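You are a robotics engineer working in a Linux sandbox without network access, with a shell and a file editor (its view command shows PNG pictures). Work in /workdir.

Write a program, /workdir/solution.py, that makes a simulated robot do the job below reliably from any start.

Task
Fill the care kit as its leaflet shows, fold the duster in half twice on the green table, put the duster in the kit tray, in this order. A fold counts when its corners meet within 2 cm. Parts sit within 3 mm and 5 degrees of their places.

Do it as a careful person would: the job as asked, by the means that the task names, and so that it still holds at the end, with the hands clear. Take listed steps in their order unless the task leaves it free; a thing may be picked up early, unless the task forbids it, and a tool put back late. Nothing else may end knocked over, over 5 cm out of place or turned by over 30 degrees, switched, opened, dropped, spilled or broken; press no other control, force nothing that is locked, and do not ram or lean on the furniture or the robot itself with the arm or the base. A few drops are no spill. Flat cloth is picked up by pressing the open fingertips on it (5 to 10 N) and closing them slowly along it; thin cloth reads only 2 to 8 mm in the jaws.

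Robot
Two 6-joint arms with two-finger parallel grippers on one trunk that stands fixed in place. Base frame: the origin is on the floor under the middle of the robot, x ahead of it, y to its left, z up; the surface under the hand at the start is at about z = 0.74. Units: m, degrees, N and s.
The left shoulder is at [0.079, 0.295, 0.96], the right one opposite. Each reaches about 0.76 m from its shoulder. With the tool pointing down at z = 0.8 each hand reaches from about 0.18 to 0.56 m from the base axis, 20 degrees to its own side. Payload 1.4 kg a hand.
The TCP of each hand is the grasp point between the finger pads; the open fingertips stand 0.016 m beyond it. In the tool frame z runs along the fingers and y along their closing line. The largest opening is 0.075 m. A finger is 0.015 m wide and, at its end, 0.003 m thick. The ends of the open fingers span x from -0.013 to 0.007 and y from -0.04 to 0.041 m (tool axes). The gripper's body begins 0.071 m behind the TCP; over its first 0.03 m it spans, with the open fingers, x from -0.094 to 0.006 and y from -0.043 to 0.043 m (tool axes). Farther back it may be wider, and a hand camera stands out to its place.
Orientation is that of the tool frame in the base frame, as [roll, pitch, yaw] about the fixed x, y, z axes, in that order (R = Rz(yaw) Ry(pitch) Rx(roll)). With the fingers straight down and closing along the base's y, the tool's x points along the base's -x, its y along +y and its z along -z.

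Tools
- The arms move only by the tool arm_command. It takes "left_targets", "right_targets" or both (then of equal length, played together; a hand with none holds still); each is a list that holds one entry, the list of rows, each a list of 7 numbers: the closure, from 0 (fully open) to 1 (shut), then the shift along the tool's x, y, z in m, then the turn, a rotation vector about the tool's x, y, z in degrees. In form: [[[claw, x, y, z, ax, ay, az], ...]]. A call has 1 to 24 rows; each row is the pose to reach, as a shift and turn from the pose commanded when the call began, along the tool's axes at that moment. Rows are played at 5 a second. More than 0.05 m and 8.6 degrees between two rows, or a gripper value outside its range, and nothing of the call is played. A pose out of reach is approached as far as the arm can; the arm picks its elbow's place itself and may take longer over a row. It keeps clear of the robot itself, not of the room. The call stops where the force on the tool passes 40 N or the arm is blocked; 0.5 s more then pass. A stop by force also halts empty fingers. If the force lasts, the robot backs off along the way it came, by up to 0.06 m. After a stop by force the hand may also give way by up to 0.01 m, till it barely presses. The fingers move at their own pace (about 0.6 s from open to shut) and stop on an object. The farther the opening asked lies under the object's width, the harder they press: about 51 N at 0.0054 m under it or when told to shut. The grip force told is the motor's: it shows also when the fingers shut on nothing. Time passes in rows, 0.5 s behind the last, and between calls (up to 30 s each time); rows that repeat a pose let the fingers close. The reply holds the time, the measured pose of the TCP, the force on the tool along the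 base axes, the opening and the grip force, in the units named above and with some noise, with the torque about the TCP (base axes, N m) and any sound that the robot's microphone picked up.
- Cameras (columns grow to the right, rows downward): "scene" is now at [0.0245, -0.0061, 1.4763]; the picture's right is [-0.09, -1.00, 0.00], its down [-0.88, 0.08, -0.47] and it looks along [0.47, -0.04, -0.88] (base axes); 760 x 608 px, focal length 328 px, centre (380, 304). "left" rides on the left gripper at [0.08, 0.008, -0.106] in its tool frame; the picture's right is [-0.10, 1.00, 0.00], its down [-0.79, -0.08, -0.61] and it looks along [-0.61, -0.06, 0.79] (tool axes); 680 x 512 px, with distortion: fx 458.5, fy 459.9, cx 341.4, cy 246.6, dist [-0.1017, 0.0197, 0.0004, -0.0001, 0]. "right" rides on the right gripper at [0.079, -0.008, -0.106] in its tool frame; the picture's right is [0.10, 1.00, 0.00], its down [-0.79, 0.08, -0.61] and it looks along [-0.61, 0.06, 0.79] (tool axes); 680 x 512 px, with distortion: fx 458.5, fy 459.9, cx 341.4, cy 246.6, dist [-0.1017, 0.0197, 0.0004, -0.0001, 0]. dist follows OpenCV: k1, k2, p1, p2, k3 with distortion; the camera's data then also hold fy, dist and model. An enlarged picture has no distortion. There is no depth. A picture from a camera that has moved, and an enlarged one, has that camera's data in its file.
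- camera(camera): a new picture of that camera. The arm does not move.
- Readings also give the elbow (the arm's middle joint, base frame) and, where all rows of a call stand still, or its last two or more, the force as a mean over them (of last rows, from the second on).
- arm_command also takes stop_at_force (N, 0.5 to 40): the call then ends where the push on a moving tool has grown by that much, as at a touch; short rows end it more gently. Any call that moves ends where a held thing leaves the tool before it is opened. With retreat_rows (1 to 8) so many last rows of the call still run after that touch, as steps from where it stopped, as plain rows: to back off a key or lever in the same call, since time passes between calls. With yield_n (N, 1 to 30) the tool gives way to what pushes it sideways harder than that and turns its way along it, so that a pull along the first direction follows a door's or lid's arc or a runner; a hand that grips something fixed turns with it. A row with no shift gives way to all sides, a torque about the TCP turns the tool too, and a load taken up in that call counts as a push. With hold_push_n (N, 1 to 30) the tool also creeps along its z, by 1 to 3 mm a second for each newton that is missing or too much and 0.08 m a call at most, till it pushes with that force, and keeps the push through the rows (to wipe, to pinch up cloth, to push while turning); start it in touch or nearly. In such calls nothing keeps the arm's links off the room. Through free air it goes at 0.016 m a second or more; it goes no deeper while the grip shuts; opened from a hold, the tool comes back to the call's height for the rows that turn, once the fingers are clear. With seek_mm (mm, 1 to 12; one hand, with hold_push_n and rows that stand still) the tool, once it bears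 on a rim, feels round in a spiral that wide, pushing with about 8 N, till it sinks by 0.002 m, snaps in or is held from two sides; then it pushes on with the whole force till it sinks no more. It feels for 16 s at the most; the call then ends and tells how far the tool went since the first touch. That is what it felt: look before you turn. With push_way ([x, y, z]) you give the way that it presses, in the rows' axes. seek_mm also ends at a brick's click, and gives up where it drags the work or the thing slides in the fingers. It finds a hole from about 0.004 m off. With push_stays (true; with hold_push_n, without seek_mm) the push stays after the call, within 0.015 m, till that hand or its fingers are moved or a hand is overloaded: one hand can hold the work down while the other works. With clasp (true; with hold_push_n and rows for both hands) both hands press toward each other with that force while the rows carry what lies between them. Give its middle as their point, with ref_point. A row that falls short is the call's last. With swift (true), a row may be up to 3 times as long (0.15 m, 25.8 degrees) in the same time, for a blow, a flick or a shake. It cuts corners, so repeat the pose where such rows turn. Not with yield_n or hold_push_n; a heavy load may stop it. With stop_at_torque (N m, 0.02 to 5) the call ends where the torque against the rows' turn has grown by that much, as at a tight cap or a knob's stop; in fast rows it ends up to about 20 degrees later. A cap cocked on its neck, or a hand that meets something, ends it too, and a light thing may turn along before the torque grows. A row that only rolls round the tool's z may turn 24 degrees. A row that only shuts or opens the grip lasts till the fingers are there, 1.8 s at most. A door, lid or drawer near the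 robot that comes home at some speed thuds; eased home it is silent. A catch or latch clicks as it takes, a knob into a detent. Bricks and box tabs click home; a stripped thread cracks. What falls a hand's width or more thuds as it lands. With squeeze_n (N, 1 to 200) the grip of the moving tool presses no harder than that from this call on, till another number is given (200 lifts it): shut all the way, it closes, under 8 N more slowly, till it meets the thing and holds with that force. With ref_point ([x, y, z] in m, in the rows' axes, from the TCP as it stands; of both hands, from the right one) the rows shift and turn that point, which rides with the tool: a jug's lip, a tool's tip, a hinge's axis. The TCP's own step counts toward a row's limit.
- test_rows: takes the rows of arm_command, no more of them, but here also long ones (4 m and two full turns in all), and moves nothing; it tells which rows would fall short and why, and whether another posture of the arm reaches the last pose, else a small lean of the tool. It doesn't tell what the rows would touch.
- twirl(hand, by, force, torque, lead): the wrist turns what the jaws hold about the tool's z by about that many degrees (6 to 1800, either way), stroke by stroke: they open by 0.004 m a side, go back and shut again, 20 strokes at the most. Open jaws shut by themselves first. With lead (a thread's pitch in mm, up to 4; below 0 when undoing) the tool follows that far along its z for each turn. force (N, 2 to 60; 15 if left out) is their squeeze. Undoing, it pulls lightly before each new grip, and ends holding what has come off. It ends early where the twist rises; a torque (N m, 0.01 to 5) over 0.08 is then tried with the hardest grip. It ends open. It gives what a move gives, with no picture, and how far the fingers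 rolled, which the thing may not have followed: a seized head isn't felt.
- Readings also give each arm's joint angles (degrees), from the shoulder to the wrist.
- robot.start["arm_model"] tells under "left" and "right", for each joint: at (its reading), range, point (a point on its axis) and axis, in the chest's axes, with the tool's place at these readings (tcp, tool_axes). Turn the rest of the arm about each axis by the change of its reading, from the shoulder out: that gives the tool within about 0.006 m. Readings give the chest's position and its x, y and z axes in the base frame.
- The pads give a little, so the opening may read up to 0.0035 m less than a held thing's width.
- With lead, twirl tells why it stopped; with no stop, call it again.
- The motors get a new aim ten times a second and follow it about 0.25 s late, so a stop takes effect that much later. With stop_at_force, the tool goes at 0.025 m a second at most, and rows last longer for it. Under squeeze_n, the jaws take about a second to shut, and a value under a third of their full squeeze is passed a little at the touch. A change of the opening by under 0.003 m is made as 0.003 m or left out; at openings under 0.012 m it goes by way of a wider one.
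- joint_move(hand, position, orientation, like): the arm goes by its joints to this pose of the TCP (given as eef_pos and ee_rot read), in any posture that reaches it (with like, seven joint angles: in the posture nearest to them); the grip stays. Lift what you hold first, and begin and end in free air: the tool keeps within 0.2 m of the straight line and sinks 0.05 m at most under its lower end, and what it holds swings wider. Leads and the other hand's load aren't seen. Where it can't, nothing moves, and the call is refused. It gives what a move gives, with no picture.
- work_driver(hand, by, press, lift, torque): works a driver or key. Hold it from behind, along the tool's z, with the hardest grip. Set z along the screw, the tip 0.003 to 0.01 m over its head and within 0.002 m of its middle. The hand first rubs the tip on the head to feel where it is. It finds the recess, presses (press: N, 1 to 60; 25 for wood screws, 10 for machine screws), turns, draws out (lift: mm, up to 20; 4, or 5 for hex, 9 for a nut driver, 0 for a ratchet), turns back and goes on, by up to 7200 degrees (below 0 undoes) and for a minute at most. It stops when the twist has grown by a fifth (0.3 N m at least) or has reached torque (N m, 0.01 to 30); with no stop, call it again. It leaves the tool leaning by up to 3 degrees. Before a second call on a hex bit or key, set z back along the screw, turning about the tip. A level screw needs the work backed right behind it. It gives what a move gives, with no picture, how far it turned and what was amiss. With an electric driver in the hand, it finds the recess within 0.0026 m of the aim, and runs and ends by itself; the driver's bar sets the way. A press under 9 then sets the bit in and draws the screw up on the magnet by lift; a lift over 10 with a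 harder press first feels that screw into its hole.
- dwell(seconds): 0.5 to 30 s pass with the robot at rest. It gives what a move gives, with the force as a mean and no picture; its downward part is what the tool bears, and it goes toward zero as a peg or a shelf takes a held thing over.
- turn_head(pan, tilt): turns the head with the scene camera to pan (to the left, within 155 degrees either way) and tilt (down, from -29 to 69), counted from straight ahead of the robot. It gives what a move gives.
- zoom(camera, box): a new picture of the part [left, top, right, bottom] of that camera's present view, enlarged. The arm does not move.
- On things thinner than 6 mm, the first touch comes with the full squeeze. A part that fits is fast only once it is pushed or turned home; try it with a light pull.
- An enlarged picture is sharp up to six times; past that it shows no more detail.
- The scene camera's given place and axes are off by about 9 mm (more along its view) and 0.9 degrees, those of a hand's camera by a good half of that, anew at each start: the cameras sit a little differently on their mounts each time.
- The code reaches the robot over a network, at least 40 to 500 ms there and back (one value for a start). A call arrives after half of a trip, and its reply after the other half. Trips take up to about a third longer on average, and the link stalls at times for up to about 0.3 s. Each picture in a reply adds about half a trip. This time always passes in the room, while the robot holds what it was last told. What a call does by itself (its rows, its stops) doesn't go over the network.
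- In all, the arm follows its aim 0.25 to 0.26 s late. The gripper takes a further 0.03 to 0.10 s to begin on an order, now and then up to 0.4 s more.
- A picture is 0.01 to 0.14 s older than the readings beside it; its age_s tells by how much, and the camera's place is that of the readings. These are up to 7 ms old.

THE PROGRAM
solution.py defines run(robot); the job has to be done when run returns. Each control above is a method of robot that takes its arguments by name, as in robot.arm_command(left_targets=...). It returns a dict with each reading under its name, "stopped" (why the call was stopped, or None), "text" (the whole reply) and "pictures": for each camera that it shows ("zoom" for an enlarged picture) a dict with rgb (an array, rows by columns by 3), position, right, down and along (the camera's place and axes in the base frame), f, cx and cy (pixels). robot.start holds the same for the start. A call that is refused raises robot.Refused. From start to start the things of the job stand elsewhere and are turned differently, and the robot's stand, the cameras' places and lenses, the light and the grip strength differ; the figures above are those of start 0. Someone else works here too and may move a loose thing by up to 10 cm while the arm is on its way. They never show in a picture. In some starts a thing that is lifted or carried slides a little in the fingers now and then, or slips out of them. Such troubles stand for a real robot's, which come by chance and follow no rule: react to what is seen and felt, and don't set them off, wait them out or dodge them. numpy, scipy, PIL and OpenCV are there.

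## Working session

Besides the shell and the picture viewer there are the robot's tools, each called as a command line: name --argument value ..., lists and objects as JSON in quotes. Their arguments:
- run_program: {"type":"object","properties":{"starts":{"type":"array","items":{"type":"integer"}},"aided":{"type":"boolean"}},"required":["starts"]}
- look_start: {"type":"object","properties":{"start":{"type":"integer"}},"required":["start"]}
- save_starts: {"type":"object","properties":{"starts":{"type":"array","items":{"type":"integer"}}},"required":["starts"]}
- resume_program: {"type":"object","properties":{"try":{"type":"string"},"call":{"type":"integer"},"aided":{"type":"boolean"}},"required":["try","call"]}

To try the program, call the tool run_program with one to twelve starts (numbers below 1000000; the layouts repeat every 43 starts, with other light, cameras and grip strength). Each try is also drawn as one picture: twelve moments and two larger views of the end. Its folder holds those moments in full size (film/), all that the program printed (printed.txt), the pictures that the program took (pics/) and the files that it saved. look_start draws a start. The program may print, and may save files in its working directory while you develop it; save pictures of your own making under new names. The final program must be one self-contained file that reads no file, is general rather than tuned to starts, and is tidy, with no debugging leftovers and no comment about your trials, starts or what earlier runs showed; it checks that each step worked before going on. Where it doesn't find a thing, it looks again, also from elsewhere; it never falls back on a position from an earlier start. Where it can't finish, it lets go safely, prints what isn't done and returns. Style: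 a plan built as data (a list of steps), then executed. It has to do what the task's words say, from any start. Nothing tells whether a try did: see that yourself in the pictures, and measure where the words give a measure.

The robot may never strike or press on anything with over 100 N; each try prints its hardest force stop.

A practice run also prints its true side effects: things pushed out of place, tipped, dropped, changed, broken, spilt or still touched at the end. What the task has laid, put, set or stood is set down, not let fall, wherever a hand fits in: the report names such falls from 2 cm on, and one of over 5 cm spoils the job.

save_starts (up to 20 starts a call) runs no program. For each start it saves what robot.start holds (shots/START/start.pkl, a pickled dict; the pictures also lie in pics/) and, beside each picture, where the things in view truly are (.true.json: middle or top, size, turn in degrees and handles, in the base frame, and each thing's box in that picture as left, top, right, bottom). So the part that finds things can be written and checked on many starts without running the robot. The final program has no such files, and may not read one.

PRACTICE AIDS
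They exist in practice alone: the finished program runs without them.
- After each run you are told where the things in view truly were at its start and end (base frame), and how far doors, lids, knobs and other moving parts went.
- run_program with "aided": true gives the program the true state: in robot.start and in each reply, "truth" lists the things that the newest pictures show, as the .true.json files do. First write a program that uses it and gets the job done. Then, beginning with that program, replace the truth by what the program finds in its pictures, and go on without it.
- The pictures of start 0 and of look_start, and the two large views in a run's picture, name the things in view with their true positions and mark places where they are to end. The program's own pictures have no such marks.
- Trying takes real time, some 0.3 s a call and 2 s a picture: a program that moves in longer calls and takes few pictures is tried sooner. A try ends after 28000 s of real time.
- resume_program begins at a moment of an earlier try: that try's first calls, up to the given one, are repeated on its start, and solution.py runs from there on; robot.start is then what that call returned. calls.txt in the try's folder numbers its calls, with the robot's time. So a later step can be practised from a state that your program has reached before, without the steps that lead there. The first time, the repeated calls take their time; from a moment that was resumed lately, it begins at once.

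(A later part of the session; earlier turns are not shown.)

```bash
cd /workdir; sed -n 1,59p src/e_arm.py; sed -n 185,330p src/e_arm.py; cat build.sh; ls dev/*.py | tr '\n' ' '
```

```text
# ---------------------------------------------------------------- the arms

WIDEST = 0.075
WRIST, CAMERA = np.array([-0.044, 0.0, -0.1663]), np.array([0.088, 0.0, -0.117])
STAND_FRONT, STAND_TOP = 0.165, 0.84
UPPER_ARM, FOREARM, WRIST_LINK, SHOULDER_OUT = 0.264, 0.2522, 0.074, 0.02
FINGERTIP = np.array([0.003, 0.0, 0.016])
TIP_CORNERS = np.array([[0.005, -0.0392, 0.016], [0.005, 0.0392, 0.016]])
# A finger's sections from its tip back: z, thickness, and x of its two edges.
FINGER = np.array([[0.016, 0.0035, -0.004, 0.006], [0.011, 0.0045, -0.011, 0.006],
                   [-0.010, 0.0085, -0.030, 0.006], [-0.054, 0.025, -0.074, 0.006], [-0.071, 0.027, -0.094, 0.006]])

# What the readings leave out, and how large each part of it may be.
JOINTS, SAG, BASE_SHIFT, BASE_TURN, LINKS, MOUNT = (slice(a, b) for a, b in
                                                    ((0, 6), (6, 9), (9, 12), (12, 15), (15, 18), (18, 24)))
BIAS_SPREAD = np.r_[0.012, 0.025, 0.025, 0.045, 0.035, 0.035, 0.035, 0.06, 0.1,
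                    0.014, 0.01, 0.005, 0.007, 0.014, 0.007, [0.002] * 3, [0.004] * 3, [0.007] * 3]
DRIFT = np.diag(np.r_[BIAS_SPREAD[:MOUNT.start] * 0.025, np.zeros(6)] ** 2)
PLAY = np.diag(np.r_[[0.0006] * 3, [0.002] * 3] ** 2)


def finger_points(opening, side):
    """Points all over one finger, in the tool frame."""
    z = np.r_[np.arange(0.016, -0.02, -0.004), np.arange(-0.02, -0.072, -0.0085)]
    thick, back, front = (np.interp(-z, -FINGER[:, 0], column) for column in FINGER.T[1:])
    return np.vstack([np.c_[back + (front - back) * a, side * (opening / 2 + thick * b), z]
                      for a in np.linspace(0, 1, 6) for b in (0, 1)])


def box_points(low, high, pitch=0.012):
    return np.stack(np.meshgrid(*(np.linspace(a, b, 2 + int((b - a) / pitch)) for a, b in zip(low, high))), -1).reshape(-1, 3)


HAND = np.vstack([box_points((-0.094, -0.05, -0.101), (0.006, 0.05, -0.071), 0.015),
                  box_points((0.068, -0.028, -0.137), (0.108, 0.028, -0.097), 0.01),
                  box_points((0.0, -0.02, -0.16), (0.07, 0.02, -0.11), 0.02),
                  box_points((-0.075, -0.035, -0.2), (-0.01, 0.035, -0.1), 0.02)])


class Arm:
    """One arm. Its readings are some degrees off, so it learns their bias from what its camera sees."""

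    def __init__(self, name, start):
        self.name, self.side = name, 1 if name == "left" else -1
        self.base = np.array([0.06, 0.3 * self.side, 0.96])
        self.bias, self.doubt = np.zeros(len(BIAS_SPREAD)), np.diag(BIAS_SPREAD ** 2)
        self.opening, self.calibrated = WIDEST, False
        self.update(start)

    def update(self, reply):
        angles = reply[self.name + "_ee_rot"]
        self.reading = Pose(np.array(reply[self.name + "_eef_pos"], float),
                            Rotation.from_euler("xyz", angles, degrees=True).as_matrix())
        self.width, self.squeeze = reply[self.name + "_gripper_width"], reply[self.name + "_grasp_force"]
        self.force = np.array(reply[self.name + "_ft_force"], float)

    def skeleton(self, reading):
        """Shoulder, elbow, the two wrist joints, and the axis that the arm bends about."""
        self.robot = robot
        self.left, self.right = self.arms = Arm("left", robot.start), Arm("right", robot.start)
        self.stopped = None

    def call(self, control, **arguments):
        try:
            reply = getattr(self.robot, control)(**arguments)
        except self.robot.Refused as refusal:
            raise Trouble(f"the robot refused a call: {refusal}") from None
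        for arm in self.arms:
            arm.update(reply)
        self.stopped = reply["stopped"]
        return reply["text"]

    def picture(self, camera, box=None):
        if box is None:
            return self.robot.camera(camera=camera)["pictures"][camera]
        return self.robot.zoom(camera=camera, box=[int(v) for v in box])["pictures"]["zoom"]

    def play(self, rows, limp=False, **options):
        """Plays, for each arm, rows of (reading, opening). Returns whether they ran to their end.

        A limp load may seem to leave the jaws while it shifts in them; then the rows go on.
        """
        while any(rows.values()):
            limits = (0.1, 18) if options.get("swift") else (0.045, 8)
            lead_in = max(row_count(arm.reading, steps[0][0], *limits) for arm, steps in rows.items())
            targets = {}
            for arm, steps in rows.items():
                steps[:1] = [(arm.reading.toward(steps[0][0], (i + 1) / lead_in), steps[0][1]) for i in range(lead_in)]
                gaps = [(arm.reading.gap(reading), opening) for reading, opening in steps[:ROWS_A_CALL]]
                targets[arm.name + "_targets"] = [[[float(1 - opening / WIDEST), *gap[:3].tolist(), *np.degrees(gap[3:]).tolist()]
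                                                   for gap, opening in gaps]]
            last = re.search(r"stopped in row (\d+)", self.call("arm_command", **targets, **options))
            played = max(int(last[1]), 1) if last else ROWS_A_CALL
            for arm, steps in rows.items():
                arm.opening = steps[:played][-1][1]
                del steps[:played]
            if self.stopped and not (limp and "left the tool" in self.stopped):
                return False
        return True

    def rows_through(self, paths, step, degrees=6.5, before=None):
        """Rows that take each arm through its poses in straight lines, the arms in step with each other."""
        rows = before or {arm: [] for arm in paths}
        for poses in zip(*paths.values()):
            legs = {arm: (rows[arm][-1][0] if rows[arm] else arm.reading, arm.aim(pose)) for arm, pose in zip(paths, poses)}
            count = max(row_count(a, b, step, degrees) for a, b in legs.values())
            for arm, (a, b) in legs.items():
                rows[arm] += [(a.toward(b, (i + 1) / count), arm.opening) for i in range(count)]
        return rows

    def move(self, paths, step=0.03, **options):
        return self.play(self.rows_through(paths, step), **options)

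    def settle(self, poses, within=0.001, tries=3):
        """Corrects what the soft joints have left of a move. Small turns are let be, as they would unsettle the place."""
        for _ in range(tries):
            off = {}
            for arm, pose in poses.items():
                gap = arm.pose.gap(pose)
                if norm(gap[3:]) > 0.02:
                    off[arm] = [pose]
                elif norm(gap[:3]) > within:
                    off[arm] = [arm.pose._replace(at=pose.at)]
            if not off or not self.move(off, step=0.01):
                return

    def grip(self, arms, opening, rows=1, **options):
        steps = {arm: [(arm.reading, w) for w in np.linspace(arm.opening, opening, rows + 1)[1:]] for arm in arms}
        return self.play(steps, **options)

    def travel(self, arm, pose, height=TRAVEL_Z):
        """Goes up, over everything on the table, and down to a pose. The wrist never rolls round by its back."""
        start, end = arm.pose.raised_to(height), pose.raised_to(height)
        ring = min(0.25, *(norm(flat(p.at - arm.base)) for p in (start, end)))
        swings = [arm.heading_to(p.at) for p in (start, end)]
        rolls = [(bearing(np.cross(p.axes[:, 1], UP)) - swing + 180) % 360 - 180 for p, swing in zip((start, end), swings)]
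        upright = [Pose(p.at, about_z(-swing - roll) @ p.axes) for p, swing, roll in zip((start, end), swings, rolls)]
        path = []
        for share in np.linspace(0, 1, 5):
            at, axes = upright[0].toward(upright[1], share)
            at = at + unit(flat(at - arm.base)) * max(0.0, ring - norm(flat(at - arm.base)))
            path.append(arm.drawn_in(Pose(at, about_z(arm.heading_to(at) + np.interp(share, (0, 1), rolls)) @ axes)))
        rows = self.rows_through({arm: path[:1] * 2}, 0.04)
        rows = self.rows_through({arm: path[1:] + path[-1:]}, 0.08, 15, rows)
        if not self.play(self.rows_through({arm: [pose]}, 0.03, before=rows), swift=True):
            raise Trouble(f"the {arm.name} arm was stopped on its way: {self.stopped}")

    def park(self, arm):
        """Takes an arm aside, out of the head's view of the table."""
        pose = Pose(arm.base + (0.07, 0.26 * arm.side, 0.02), attitude(75 * arm.side, 0))
        if norm(arm.pose.at - pose.at) > 0.05:
            self.travel(arm, pose)

    def park_both(self):
        for arm in sorted(self.arms, key=lambda arm: arm.pose.at[0]):
            self.park(arm)


def leaning(arm, tool_point, at, turn=0.0, least=0, most=56):
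    """The least leaning pose within reach that brings a point of the tool to a place, or None."""
    for lean in range(least, most + 1, 2):
        pose = placing(tool_point, at, attitude(arm.heading_to(at) + turn, lean))
        if arm.reaches(pose):
            return pose
    return None

#!/bin/sh
# the final program: the sources without their development lines
cd /workdir; python3 dev/tidy.py; python3 -m py_compile final.py; python3 -m pyflakes final.py 2>/dev/null; wc final.py
dev/base.py dev/cb.py dev/cc.py dev/cd.py dev/ce.py dev/cf.py dev/cg.py dev/ch.py dev/cs.py dev/devx.py dev/e1.py dev/e2.py dev/e3.py dev/e4.py dev/e5.py dev/endp.py dev/hb.py dev/he.py dev/hs.py dev/ka.py dev/kb.py dev/kc.py dev/kin0.py dev/last.py dev/lib.py dev/ln.py dev/mg.py dev/mk3.py dev/mk4.py dev/mock.py dev/mock2.py dev/mont.py dev/nip.py dev/ov.py dev/pick.py dev/rep.py dev/t1.py dev/t10.py dev/t11.py dev/t12.py dev/t13.py dev/t14.py dev/t15.py dev/t16.py dev/t2.py dev/t20.py dev/t21.py dev/t22.py dev/t23.py dev/t24.py dev/t25.py dev/t3.py dev/t30.py dev/t31.py dev/t32.py dev/t33.py dev/t4.py dev/t40.py dev/t41.py dev/t42.py dev/t43.py dev/t44.py dev/t45.py dev/t46.py dev/t47.py dev/t5.py dev/t50.py dev/t51.py dev/t6.py dev/t60.py dev/t61.py dev/t7.py dev/t70.py dev/t71.py dev/t72.py dev/t8.py dev/t9.py dev/tg.py dev/tidy.py dev/tilt.py dev/vis.py dev/wa.py dev/wc.py dev/wv.py dev/x1.py dev/x10.py dev/x11.py dev/x12.py dev/x13.py dev/x14.py dev/x15.py dev/x16.py dev/x17.py dev/x18.py dev/x19.py dev/x2.py dev/x20.py dev/x21.py dev/x22.py dev/x23.py dev/x3.py dev/x4.py dev/x5.py dev/x6.py dev/x7.py dev/x8.py dev/x9.py dev/xc.py dev/xd.py dev/xe.py dev/xf.py dev/xg.py dev/xh.py dev/xi.py dev/xj.py dev/xk.py dev/xl.py dev/y1.py dev/ya.py dev/yb.py dev/yc.py dev/yd.py dev/ye.py dev/yf.py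 dev/yg.py dev/yh.py dev/yi.py dev/yj.py dev/yk.py dev/yl.py dev/ym.py dev/yn.py dev/yo.py dev/yp.py dev/yq.py dev/yr.py dev/ys.py dev/za.py dev/zb.py dev/zc.py dev/zz.py 
```

```bash
cd /workdir && ls && cat src/h_kit.py
```

```text
__pycache__
build.sh
dev
final.py
k.sh
lg.sh
mk.sh
pics
q.sh
rs.sh
runs
shots
solution.py
src
start0
summ.py
tr.sh
v.sh
w.sh
# ---------------------------------------------------------------- filling the kit

PAD = np.array([-0.004, 0.0, 0.002])
SQUEEZE, PLAY_AT_PART = 40, 0.007

Grasp = namedtuple("Grasp", "turn lean tips")


def fingers(opening):
    return np.vstack([finger_points(opening, side) for side in (-1, 1)])


def clearance(cell, points, but=None):
    """How far points keep from the robot's stand, the leaflet, the tray's walls and the parts."""
    x, y, z = points.T
    gaps = [np.maximum(x - STAND_FRONT, z - STAND_TOP),
            np.maximum(cell.table[0] + 0.08 + (z - TABLE_Z) / 4 - x, y - cell.leaflet - 0.005),
            gap_to_box(level_pose(cell.tray).inward(points), (*-TRAY_SIZE / 2, 0.0), (BLOCK_FRONT + WALL, TRAY_SIZE[1] / 2, WALL_TOP))]
    for part, pose in cell.parts.items():
        if part is not but:
            tops = [low for _, low, _ in part.drums[1:]] + [part.drums[-1][2]]
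            gaps += [gap_to_drum(pose.inward(points), radius, top) for (radius, _, _), top in zip(part.drums, tops)]
    return min(gap.min() for gap in gaps)


def grasp_pose(arm, where, part, grasp):
    """The tool's pose for a part. One that lies on its side is taken near its top."""
    spot = where.at if stands(where) else where.outward([part.drums[0][0], 0.0, min(0.038, part.drums[0][2])])
    pose = placing(PAD, spot, attitude(arm.heading_to(spot) + grasp.turn, grasp.lean))
    return pose.shifted(UP * (spot[2] + grasp.tips - pose.outward(fingers(0.0))[:, 2].min()))


def room_for(arm, pose):
    """What a pose leaves of the arm's reach and of the hand's height over the table."""
    return min(arm.leeway(pose) - 0.006, pose.outward(HAND)[:, 2].min() - TABLE_Z)


def best_grasp(cell, arm, where, part, opening, grasps):
    """The grasp that leaves the most room for the hand and its arm, or None. Of equal ones, the plainest that has not missed."""
    def worth(grasp):
        pose = grasp_pose(arm, where, part, grasp)
        room = min(room_for(arm, pose), 0.012)
        if room > 0:
            room = min(room, clearance(cell, pose.outward(shape), part))
        missed = sum(other is part and abs(miss.lean - grasp.lean) < 5 and abs(miss.turn - grasp.turn) < 25 for other, miss in cell.misses)
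        return room - 0.00002 * (abs(grasp.lean - 10) + abs(grasp.turn)) - 0.0003 * (grasp.tips != part.tips[0]) - 0.002 * missed

    shape = np.vstack([HAND, fingers(opening)])
    grasp = max(grasps, key=worth)
    print('  grasp', arm.name, part.name, grasp, mm(worth(grasp))) #D
    return grasp if worth(grasp) > -0.003 else None


def upright_grasps(part, least_lean):
    return [Grasp(turn, lean, tips) for turn in range(-70, 71, 10) for lean in range(least_lean, 60, 3) for tips in part.tips]


def fallen_grasps(arm, where, part, leans, ends):
    along = bearing(where.axes[:, 2]) - arm.heading_to(where.at)
    return [Grasp((along + end + 180) % 360 - 180, lean, max(0.002, part.drums[0][0] - 0.009)) for lean in leans for end in ends]


def opening_for(part, play):
    return min(WIDEST, 2 * (part.drums[0][0] + play))


def clear_rise(cell, start, end, shape, least=0.015, margin=0.01):
    """By how much a straight way has to be raised for a shape that rides with the tool to pass everything."""
    shares = np.linspace(0, 1, 2 + int(norm(end.at - start.at) / 0.015))
    points = np.vstack([start.toward(end, share).outward(shape) for share in shares])
    return next((rise for rise in np.arange(least, 0.14, 0.005) if clearance(cell, points + UP * rise) > margin), 0.14)


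def go(cell, arm, poses, step=0.03, **options):
    if not cell.move({arm: poses}, step, **options):
        raise Trouble(f"the {arm.name} hand was stopped: {cell.stopped}")


def with_view(arm, pose, at):
    """The pose, leaning so much less that the hand's camera sees a point."""
    for less in range(0, 50, 5):
        looking = arm.drawn_in(pose.turned_about(pose.at, turned(pose.axes[:, 1] * np.radians(less))))
        down, _, ahead = looking.inward(at) - CAMERA
        if down < -0.22 * ahead:
            break
    return looking


def confirm_part(cell, arm, part):
    """Measures with a hand's camera where a part is. Returns whether it was seen."""
    view, known = cell.sight(arm)[0], cell.parts[part]
    free = cell.unhidden(view, arm.free_of_hand(view), part)
    pose = find_part(view, part, spots_round(known.at, 0.012, 0.012, 0.001), free, [known.axes])
    cell.parts[part] = pose or known
    print('  confirm', pose and (mm(pose.at - known.at), truth_of(cell, part, pose.at))) #D
    return pose is not None


def holds(arm, part):
    return -0.006 < arm.width - 2 * part.drums[0][0] < 0.003


def pick_up(cell, arm, part, grasp):
    """Takes a part from where it is. Returns the load: the part and its pose in the tool frame."""
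    if grasp is None:
        raise Trouble(f"the {arm.name} hand has no room at the {part.name}")
    pose = grasp_pose(arm, cell.parts[part], part, grasp)
    cell.grip([arm], WIDEST)
    cell.travel(arm, with_view(arm, pose.shifted(-pose.axes[:, 2] * 0.12).raised_to(TRAVEL_Z), cell.parts[part].at))
    confirm_part(cell, arm, part)
    pose = grasp_pose(arm, cell.parts[part], part, grasp)
    back = pose.shifted(flat(-pose.axes[:, 2]) * 0.035)
    rise = UP * clear_rise(cell, back, pose, np.vstack([HAND, fingers(WIDEST)]), 0.03)
    looking = with_view(arm, back.shifted(rise), cell.parts[part].at)
    go(cell, arm, [arm.drawn_in(looking.raised_to(arm.pose.at[2])), looking])
    if not confirm_part(cell, arm, part):
        raise Trouble(f"the {part.name} is no longer where it was")
    pose, arm.opening = grasp_pose(arm, cell.parts[part], part, grasp), opening_for(part, PLAY_AT_PART)
    go(cell, arm, [arm.drawn_in(pose.shifted(rise))] * 2, 0.02)
    go(cell, arm, [pose.shifted(UP * 0.008)], 0.012)
    cell.settle({arm: pose}, 0.0015, 2)
    if norm(arm.pose.at - pose.at) < 0.008:
        cell.grip([arm], 0.0, squeeze_n=SQUEEZE)
    print('  gripped', mm(arm.pose.at - pose.at), mm(arm.width), arm.squeeze, cell.stopped) #D
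    if not holds(arm, part):
        cell.misses.append((part, grasp))
        raise Trouble(f"the {part.name} is not in the {arm.name} hand")
    at, axes = cell.parts.pop(part)
    held = arm.pose.own(Pose(at, about_z(bearing(np.cross(pose.axes[:, 1], UP))) if axes[2, 2] > 0.7 else axes))
    cell.loads[arm] = SimpleNamespace(part=part, held=held._replace(at=held.at * (1, 0, 1)))
    return cell.loads[arm]


def holding(arm, load, foot, turn=0, rest=UPRIGHT):
    """The tool's pose that has a held part at rest with its foot at a place."""
    return placing(load.held.at, foot, about_z(arm.heading_to(foot) + turn) @ rest @ load.held.axes.T)


def carry(cell, arm, load, end, margin=0.01):
    """Brings a held part over a pose, low, and round other things rather than over them."""
    def rise_by(via):
        return max(clear_rise(cell, a, b, shape, margin=margin) for a, b in ((start, via), (via, end)))

    shape = np.vstack([HAND, fingers(arm.width), part_points(load.part, load.held)])
    start = arm.pose.shifted(UP * min(0.0, BLOCK_TOP - arm.pose.outward(load.held.at)[2]))
    via, across = start.toward(end, 0.5), unit(np.cross(UP, end.at - start.at))
    if rise_by(via) > 0.032:
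        via = min((arm.drawn_in(start.toward(end, share).shifted(across * aside))
                   for aside in (0.0, 0.05, -0.05, 0.1, -0.1) for share in (0.5, 0.2, 0.0)), key=rise_by)
    rise = UP * rise_by(via)
    go(cell, arm, [start.shifted(UP * 0.015).raised_to(arm.pose.at[2]), arm.drawn_in(start.shifted(rise))], 0.012)
    go(cell, arm, [arm.drawn_in(pose.shifted(rise)) for pose in (start.toward(via, 0.5), via, via.toward(end, 0.5), end)], 0.025)
    print('  carried', mm(rise[2]), mm(arm.width)) #D


def fit_hold(view, tool, held, part, free):
    """A part's pose in the tool frame by a picture. It may have slid, or swung between the pads."""
    def moved(x):
        return held.shifted(held.axes @ x[:3]).turned_about(PAD, turned(held.axes @ np.r_[x[3:], 0.0]))

    def model(x):
        return outline(part, tool.carrying(moved(x)), view.eye)

    def best_with(swing):
        points, tangents = model(np.array([0.0, 0.0, 0.0, 0.0, swing]))
        pixels = view.project(points + (shifts @ (tool.axes @ moved(np.array([0.0, 0.0, 0.0, 0.0, swing])).axes).T)[:, None])
        worth = edge_worth(view, view.smooth, pixels, view.normals(points, tangents)[1], 3.0, free).mean(1) - np.abs(shifts) @ (10, 0, 4)
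        return worth.max() - abs(swing) / 2, np.r_[shifts[worth.argmax()], 0.0, swing]

    shifts = box_points((-0.006, -0.001, -0.02), (0.006, 0.001, 0.006), 0.00101)
    x = max(map(best_with, np.radians([0, -10, 10, -20, 20])), key=lambda option: option[0])[1]
    print('  rough', mm(x[:3]), np.degrees(x[4]).round()) #D
    x, share = fit_model(view, model, x * (1, 0, 1, 1, 1), [0.002, 0.001, 0.002, 0.006, 0.01 + abs(x[4]) / 5], (6, 4, 3), free)
    print('  hold', mm(x[:3]), np.degrees(x[3:]).round(1), round(share, 2)) #D
    return moved(x) if share > 0.55 else held


def measure_hold(cell, arm, load, edges=None, shown=None):
    """Looks how a part lies in the hand. Returns how far its foot is from where the readings put it, or None."""
    view, seen = cell.sight(arm, edges, part_points(load.part, arm.pose.carrying(load.held)))
    if not holds(arm, load.part):
        raise Trouble(f"the {load.part.name} has slipped out of the {arm.name} hand")
    load.held = fit_hold(view, seen or arm.pose, load.held, shown or load.part, arm.free_of_hand(view))
    print('  foot', truth_of(cell, load.part, (seen or arm.pose).outward(load.held.at))) #D
    return seen and seen.outward(load.held.at) - arm.pose.outward(load.held.at)


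def bring_foot(cell, arm, load, foot, step=0.01, righted=False, **options):
    """Brings a held part's foot to a place. If asked, and if the arm can, rights a part that leans."""
    pose = placing(load.held.at, foot, arm.pose.axes)
    lean = np.cross(pose.axes @ load.held.axes[:, 2], UP)
    upright = pose.turned_about(foot, turned(lean))
    if righted and 0.06 < norm(lean) < 0.6 and arm.reaches(upright, 0.004):
        pose = upright
    if not cell.move({arm: [pose]}, step, **options) and not holds(arm, load.part):
        raise Trouble(f"the {load.part.name} has slipped out of the {arm.name} hand")


def let_go_of(cell, arm, load, play):
    cell.parts[load.part] = arm.pose.carrying(load.held)
    cell.loads.pop(arm)
    cell.grip([arm], opening_for(load.part, play), squeeze_n=200)
    start = arm.pose
    rise = UP * clear_rise(cell, start, start, np.vstack([HAND, fingers(WIDEST)]), 0.04)
    go(cell, arm, [start.shifted(UP * 0.025), arm.drawn_in(start.shifted(rise))], 0.012)


def set_on_duster(cell, arm, load):
    """Stands a held part on the duster, where both hands reach it. If the hold forbids that, lays it so that it can be raised."""
    def possible(pose):
        return arm.reaches(pose, 0.014) and room_for(arm, pose) > -0.005

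    rim = cell.rim[0]
    spots = sorted(spots_round(at_height(rim.mean(0), DUSTER_Z), 0.13, 0.13, 0.01), key=lambda at: norm(at[:2] - (0.38, 0.0)))
    spots = [at for at in spots if cv2.pointPolygonTest(rim[:, :2].astype(np.float32), tuple(at[:2]), True) > 0.05
             and clearance(cell, at[None]) > 0.07]
    rests = [(0, UPRIGHT, 0.0)] + [(turn, ON_ITS_SIDE, load.part.drums[0][0]) for turn in (90, -90)]
    choices = ((at + UP * height, turn, rest) for turn, rest, height in rests for at in spots)
    choice = next((choice for choice in choices if possible(holding(arm, load, *choice))), None)
    if choice is None:
        raise Trouble(f"there is no free spot on the duster for the {load.part.name}")
    end = holding(arm, load, *choice)
    if not stands(arm.pose.carrying(load.held)):
        halfway = Pose(arm.pose.at + UP * 0.025, attitude(bearing(np.cross(arm.pose.axes[:, 1], UP)), 5))
        go(cell, arm, [arm.pose.shifted(UP * 0.025), arm.drawn_in(halfway)], 0.012)
    carry(cell, arm, load, end)
    measure_hold(cell, arm, load)
    bring_foot(cell, arm, load, choice[0] + UP * 0.007, righted=True)
    bring_foot(cell, arm, load, choice[0] - UP * 0.002, 0.003, stop_at_force=6)
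    print('  stood', mm(arm.pose.outward(load.held.at) - choice[0]), cell.stopped) #D
    let_go_of(cell, arm, load, 0.008)
    cell.parts[load.part] = Pose(at_height(cell.parts[load.part].at, choice[0][2]), choice[2])


def raise_fallen(cell, part):
    """Takes a part that lies on its side, if possible with the hand leaning so far back that it can stand it up."""
    where = cell.parts[part]
    for leans, ends in (([-42], [0]), (range(0, 46, 5), [0, 180])):
        for arm in cell.arms:
            grasp = best_grasp(cell, arm, where, part, opening_for(part, PLAY_AT_PART), fallen_grasps(arm, where, part, leans, ends))
            if grasp is not None:
                return set_on_duster(cell, arm, pick_up(cell, arm, part, grasp))
    raise Trouble(f"no hand has room at the fallen {part.name}")


def hand_over(cell, part):
    """The left hand brings a part to where the right one reaches it."""
    arm = cell.left
    grasp = best_grasp(cell, arm, cell.parts[part], part, opening_for(part, PLAY_AT_PART), upright_grasps(part, -9))
    set_on_duster(cell, arm, pick_up(cell, arm, part, grasp))
    cell.park(arm)


def sink(cell, arm, load, rim):
    """Lowers a held part into the hole with this rim. Returns whether it went in.

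    The camera tells least how far ahead the part is. So further tries aim a little beyond and before, and the last ones feel round.
    """
    def foot():
        return arm.pose.outward(load.held.at) + slack

    def look(shown=None):
        found = measure_hold(cell, arm, load, tray_edges(cell.tray), shown)
        if found is None and slack is None:
            raise Trouble("the kit tray is no longer where it was")
        return slack if found is None else found

    slack = None
    slack = look()
    carry(cell, arm, load, placing(load.held.at, rim - slack, arm.pose.axes), 0.006)
    bring_foot(cell, arm, load, rim - slack + UP * 0.009, righted=True, stop_at_force=15)
    for beyond, feel in ((0.0, False), (0.0, False), (0.0015, False), (-0.0015, False), (0.0, True), (0.0, True)):
        aim = rim + np.cross(arm.pose.axes[:, 1], UP) * beyond
        for above in (0.004, 0.003):
            slack = look()
            bring_foot(cell, arm, load, aim - slack + UP * above)
        for above in (0.0025, 0.002, 0.0015):
            print('  over', mm(foot() - rim)) #D
            if norm(flat(foot() - aim)) > 0.0007:
                bring_foot(cell, arm, load, aim - slack + UP * above)
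        bring_foot(cell, arm, load, aim - slack - UP * HOLE_DEPTH, 0.003, stop_at_force=7)
        print('  down', mm(foot() - rim), arm.force, cell.stopped) #D
        if feel and (rim - foot())[2] < HOLE_DEPTH / 2:
            cell.grip([arm], 0.0, 3, hold_push_n=4, seek_mm=6, push_way=(arm.reading.axes.T @ -UP).tolist())
            print('  seek', mm(foot() - rim), arm.force, cell.stopped) #D
            slack = look(sunk(load.part))
        if (rim - foot())[2] > HOLE_DEPTH / 2:
            return True
        bring_foot(cell, arm, load, aim - slack + UP * 0.007, righted=True)
    return False


def insert(cell, part):
    """The right hand takes a part and sets it into its hole."""
    arm, where, hole = cell.right, cell.parts[part], standing(hole_floor(cell.tray, part))
    least = next((lean for lean in range(0, 45, 3)
                  if arm.reaches(grasp_pose(arm, where, part, Grasp(0, lean, part.tips[0])), 0.015)), 45)
    at_hole = best_grasp(cell, arm, hole, part, opening_for(part, 0.003), upright_grasps(part, least))
    if at_hole is None:
        raise Trouble(f"the right hand has no room at the hole for the {part.name}")
    alike = [at_hole._replace(turn=turn) for turn in range(-70, 71, 10)]
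    load = pick_up(cell, arm, part, best_grasp(cell, arm, where, part, opening_for(part, PLAY_AT_PART), alike))
    rim = hole.at + UP * HOLE_DEPTH
    carry(cell, arm, load, holding(arm, load, rim, at_hole.turn).shifted(level_pose(cell.tray).axes[:, 0] * -0.06))
    if not sink(cell, arm, load, rim):
        raise Trouble(f"the {part.name} did not go into its hole")
    let_go_of(cell, arm, load, 0.003)


def seat(cell, part):
    """Moves a part on from where it was last seen: to its feet if it has fallen, else into its hole."""
    if not stands(cell.parts[part]):
        return raise_fallen(cell, part)
    if not cell.right.reaches(grasp_pose(cell.right, cell.parts[part], part, Grasp(0, 20, part.tips[0])), 0.015):
        hand_over(cell, part)
    if stands(cell.parts[part]):
        insert(cell, part)


def is_seated(cell, part):
    cell.survey_kit(part)
    return part in cell.seated


def kit_is_full(cell):
    unseen = PARTS
    for _ in cell.looks_round():
        view = cell.survey_tray()
        unseen = [part for part in unseen if not cell.sits_in_hole(view, part)]
        if not unseen:
            return True
    return False
```

```bash
cd /workdir && cat src/d_things.py && cat runs/129_start232/printed.txt | head -80
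```

```text
# ---------------------------------------------------------------- table and duster

TABLE_SIZE = np.array([0.616, 0.897])
TABLE_TONE = np.array([-0.12, -0.12])
DUSTER_SIDE = 0.323
DUSTER_Z = TABLE_Z + 0.001


def colour_cast(view):
    """The camera's colour cast, judged by the green table top, or None if too little of that shows."""
    pixels = np.stack(np.meshgrid(*(np.arange(0, n, 4) for n in view.size)), -1)
    level, red, blue = view.tones[::4, ::4].transpose(2, 0, 1)
    spot = view.on_plane(pixels, TABLE_Z)
    table = ((np.abs(spot[..., 0] - 0.53) < 0.3) & (np.abs(spot[..., 1]) < 0.55) & (level > 4.2)
             & (np.abs(red + blue + 0.26) < 0.09) & (np.abs(red - blue - 0.03) < 0.25))
    if table.sum() < 300:
        return None
    return np.array([np.median(red[table]), np.median(blue[table])]) - TABLE_TONE


def greenness(view):
    """About 1 on the green table, lit or in shadow, and 0 on everything else."""
    red, blue = view.tones[..., 1], view.tones[..., 2]
    return np.clip((-red - blue - 0.09) / 0.1, 0, 1) * np.clip((0.22 - red + blue) / 0.1, 0, 1)


def yellowness(view):
    """About 1 on the yellow duster and 0 on the table, the tray and the robot."""
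    red, blue = view.tones[..., 1], view.tones[..., 2]
    return np.clip((-blue - 0.27) / 0.14, 0, 1) * np.clip((-red - blue - 0.27) / 0.1, 0, 1)


def table_corners(place):
    signs = np.array([[-1, 1], [-1, -1], [1, -1], [1, 1]])
    corners = np.c_[signs * TABLE_SIZE / 2, np.zeros(4)] @ about_z(np.degrees(place[2])).T
    return corners + (place[0], place[1], TABLE_Z)


def table_edges(place, near_side=True):
    c = table_corners(place)
    return joined([segment(c[i], c[(i + 1) % 4], 80) for i in range(0 if near_side else 1, 4)])


def find_rectangle(view, mask, size, z, turns):
    """Middle and turn of the level rectangle that a mask of the picture fills best, roughly, or None."""
    cell, best = 0.005, (0.25, None)
    inner, outer = (np.round((size + grown) / cell / 2).astype(int) * 2 for grown in (0.0, 0.06))
    band = np.pad(np.pad(np.zeros(inner - 12), 6, constant_values=1), 6, constant_values=-1).astype(np.float32)
    grid = np.stack(np.meshgrid(np.arange(-0.1, 1.3, cell), np.arange(-0.9, 0.9, cell), [z], indexing="ij"), -1)[:, :, 0]
    for turn in range(-turns, turns + 1, 2):
        spots = grid @ about_z(turn).T
        score = cv2.matchTemplate(sample(mask, view.project(spots))[..., 0], band, cv2.TM_CCORR) / (band > 0).sum()
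        if score.max() > best[0]:
            row, column = np.array(np.unravel_index(score.argmax(), score.shape)) + outer // 2
            best = score.max(), np.r_[spots[row, column, :2], np.radians(turn)]
    return best[1]


def fit_table(wide, close, place):
    """Lays the table's rim on its pictures. Returns the table's place and the scene camera's mounting error.

    The robot's stand may hide the near side, so that side counts only at the end, and only where it agrees.
    """
    mean = np.r_[np.zeros(6), place]
    sigma = np.r_[0.005, 0.005, 0.009, [0.009] * 3, 0.1, 0.1, 0.1]
    x, green = mean, {id(view): greenness(view) for view in [wide] + close}
    for views, reach, near_side in (([wide], 9, False), ([wide], 4, False), (close, 6, False), (close, 3, False),
                                    (close, 5, True), (close, 3, True)):
        points, tangents = table_edges(x[6:], near_side)
        seen = []
        for view in views:
            edges = find_edges(view.nudged(x), points, tangents, reach, green[id(view)] * 100)
            sides = edges.pixels[:, None] + edges.normals[:, None] * np.array([-7, -4, 4, 7])[:, None]
            across = sample(green[id(view)], sides)[..., 0] if len(sides) else np.zeros((0, 4))
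            clean = (across[:, :2].min(1) > 0.7) & (across[:, 2:].max(1) < 0.4)
            seen.append((view, Edges(*(part[clean] for part in edges))))

        def residuals(x):
            points = table_edges(x[6:], near_side)[0]
            return np.concatenate([misfit(view.nudged(x), points, edges) for view, edges in seen])

        x = solve(residuals, x, mean, sigma, reach / 3)[0]
    return x[6:], x[:6], int((np.abs(residuals(x)) < 1).sum())


def duster_rim(view, z=DUSTER_Z):
    """The duster's outline on the table, anticlockwise with a point every 4 mm, or None."""
    mask = cv2.morphologyEx((yellowness(view) > 0.5).astype(np.uint8), cv2.MORPH_OPEN, np.ones((3, 3)))
    pixels = border(mask)
    if len(pixels) < 100:
        return None
    points = ndimage.gaussian_filter1d(view.on_plane(pixels, z), 2, axis=0, mode="wrap")
    way = np.r_[0, np.cumsum(norm(np.diff(points, axis=0)))]
    points = np.stack([np.interp(np.arange(0, way[-1], 0.004), way, c) for c in points.T], 1)
    tangents = unit(np.roll(points, -1, 0) - np.roll(points, 1, 0))
    edges = find_edges(view, points, tangents, 3)
    points[edges.index] = view.on_plane(edges.pixels, z)
    return points, tangents


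def duster_corners(rim):
    """The four corners on an outline: near left, near right, far right, far left."""
    points = rim[0]
    turn = (cv2.minAreaRect((points[:, :2] * 1000).astype(np.float32))[2] + 45) % 90 - 45
    corners = []
    for way in (135, 225, 315, 45):
        tip = (points @ about_z(turn + way)[:, 0]).argmax()
        sides = [points[(tip + sign * np.arange(2, 7)) % len(points), :2] for sign in (-1, 1)]
        normals = np.array([np.linalg.svd(side - side.mean(0))[2][1] for side in sides])
        offsets = [normal @ (side.mean(0) - points[tip, :2]) for normal, side in zip(normals, sides)]
        step = np.linalg.lstsq(normals, offsets, rcond=0.3)[0]
        corners.append(points[tip] + np.r_[step, 0.0] * (norm(step) < 0.006))
    return np.array(corners)


def darkest_line(view, start, along, inward):
    """How far inward of a point the clearest thin shadow runs on cloth, or 0 if there is none."""
    steps, depths = np.arange(-0.012, 0.03, 0.001)[:, None, None], np.arange(0.0, 0.045, 0.0005)
    level, strength = np.log(view.rgb.sum(2) + 20), np.zeros(len(depths))
    for slope in np.linspace(-0.2, 0.2, 17):
        strip = sample(level, view.project(start + steps * (along + slope * inward) + depths[:, None] * inward))[..., 0]
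        strip = ndimage.gaussian_filter(strip, 1)
        dips = np.minimum(strip[:, 8:], strip[:, :-8]) - strip[:, 4:-4]
        strength[4:-4] = np.maximum(strength[4:-4], np.percentile(dips, 35, axis=0))
    peaks = (strength == ndimage.maximum_filter1d(strength, 7)) & (strength > max(0.009, 0.4 * strength[8:].max()))
    return depths[peaks].max(initial=0.0)


def fingertip_pixels(view, expected):
    """Where the two dark fingertips end in a picture that has the duster behind them, or None."""
    level, tips = view.smooth.max(2), []
    for column, row in expected.astype(int):
        left, top = max(column - 110, 0), max(row - 110, 0)
        window = level[top:row + 130, left:column + 110]
        dark, light = np.percentile(window, 3), np.median(window[:40])
        rows, columns = np.nonzero(largest_patch(window < (2 * dark + light) / 3))
        if light < 1.7 * dark or len(rows) < 500 or rows.min() < 5:
            return None
        tips.append([left + columns[rows <= rows.min() + 4].mean(), top + rows.min() - 1.0])
    return np.array(tips)


def contrast(view):
    """The picture as colour more than brightness, so that shadows count for little."""
    return view.tones * np.float32([25, 150, 150])


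def fit_edges(view, prior, edges, free):
    """The nudge that lays known edges on a picture and its covariance, or None if too few of them match."""
    colours, x = contrast(view), np.zeros(6)
    wander = view.focal[0] * np.sqrt(np.trace(prior[3:, 3:]) + np.trace(prior[:3, :3]) / 0.3 ** 2)
    x[3:5] = best_shift(view, *edges, np.clip(3 * wander, 30, 90), colours, free)[::-1] * (1, -1) / view.focal
    for reach in [r for r in (20, 13) if r < 2 * wander] + [9, 6, 4, 3]:
        found = find_edges(view.nudged(x), *edges, reach, colours if reach > 4 else None, free)
        x, spread = solve(lambda x: misfit(view.nudged(x), edges[0], found), x, np.zeros(6), prior, reach / 3)
    matching = (np.abs(misfit(view.nudged(x), edges[0], found)) < 1.4).sum()
    print('   match', matching, len(found.index)) #D
    if matching < max(18, (0.6 if matching > 40 else 0.75) * len(found.index)):
        return None
    return x, np.linalg.inv((np.linalg.inv(spread) + 7 * np.linalg.inv(prior)) / 8)

Done: find the green table.
Done: calibrate the left arm.
Done: calibrate the right arm.
Trouble on the way to seat the polish tin: the polish tin is no longer where it was.
Trouble on the way to seat the polish tin: the polish tin is no longer where it was.
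Trouble on the way to seat the polish tin: the polish tin is no longer where it was.
Trouble on the way to seat the polish tin: the polish tin is no longer where it was.
Trouble on the way to seat the polish tin: the polish tin is no longer where it was.
Trouble on the way to seat the polish tin: the polish tin is no longer where it was.
Trouble on the way to seat the polish tin: the polish tin is no longer where it was.
Not done: seat the polish tin.
Not done: seat the oil bottle.
Not done: seat the buffing brush.
Not done: seat the dark filler stick.
Not done: seat the light filler stick.
Not done: fold the duster in half.
Not done: turn the duster for its second fold.
Not done: fold the duster in half again.
Not done: put the duster in the kit tray.
Not done: even out the duster's corners.
Not done: end with the hands clear and every part in its hole.
```

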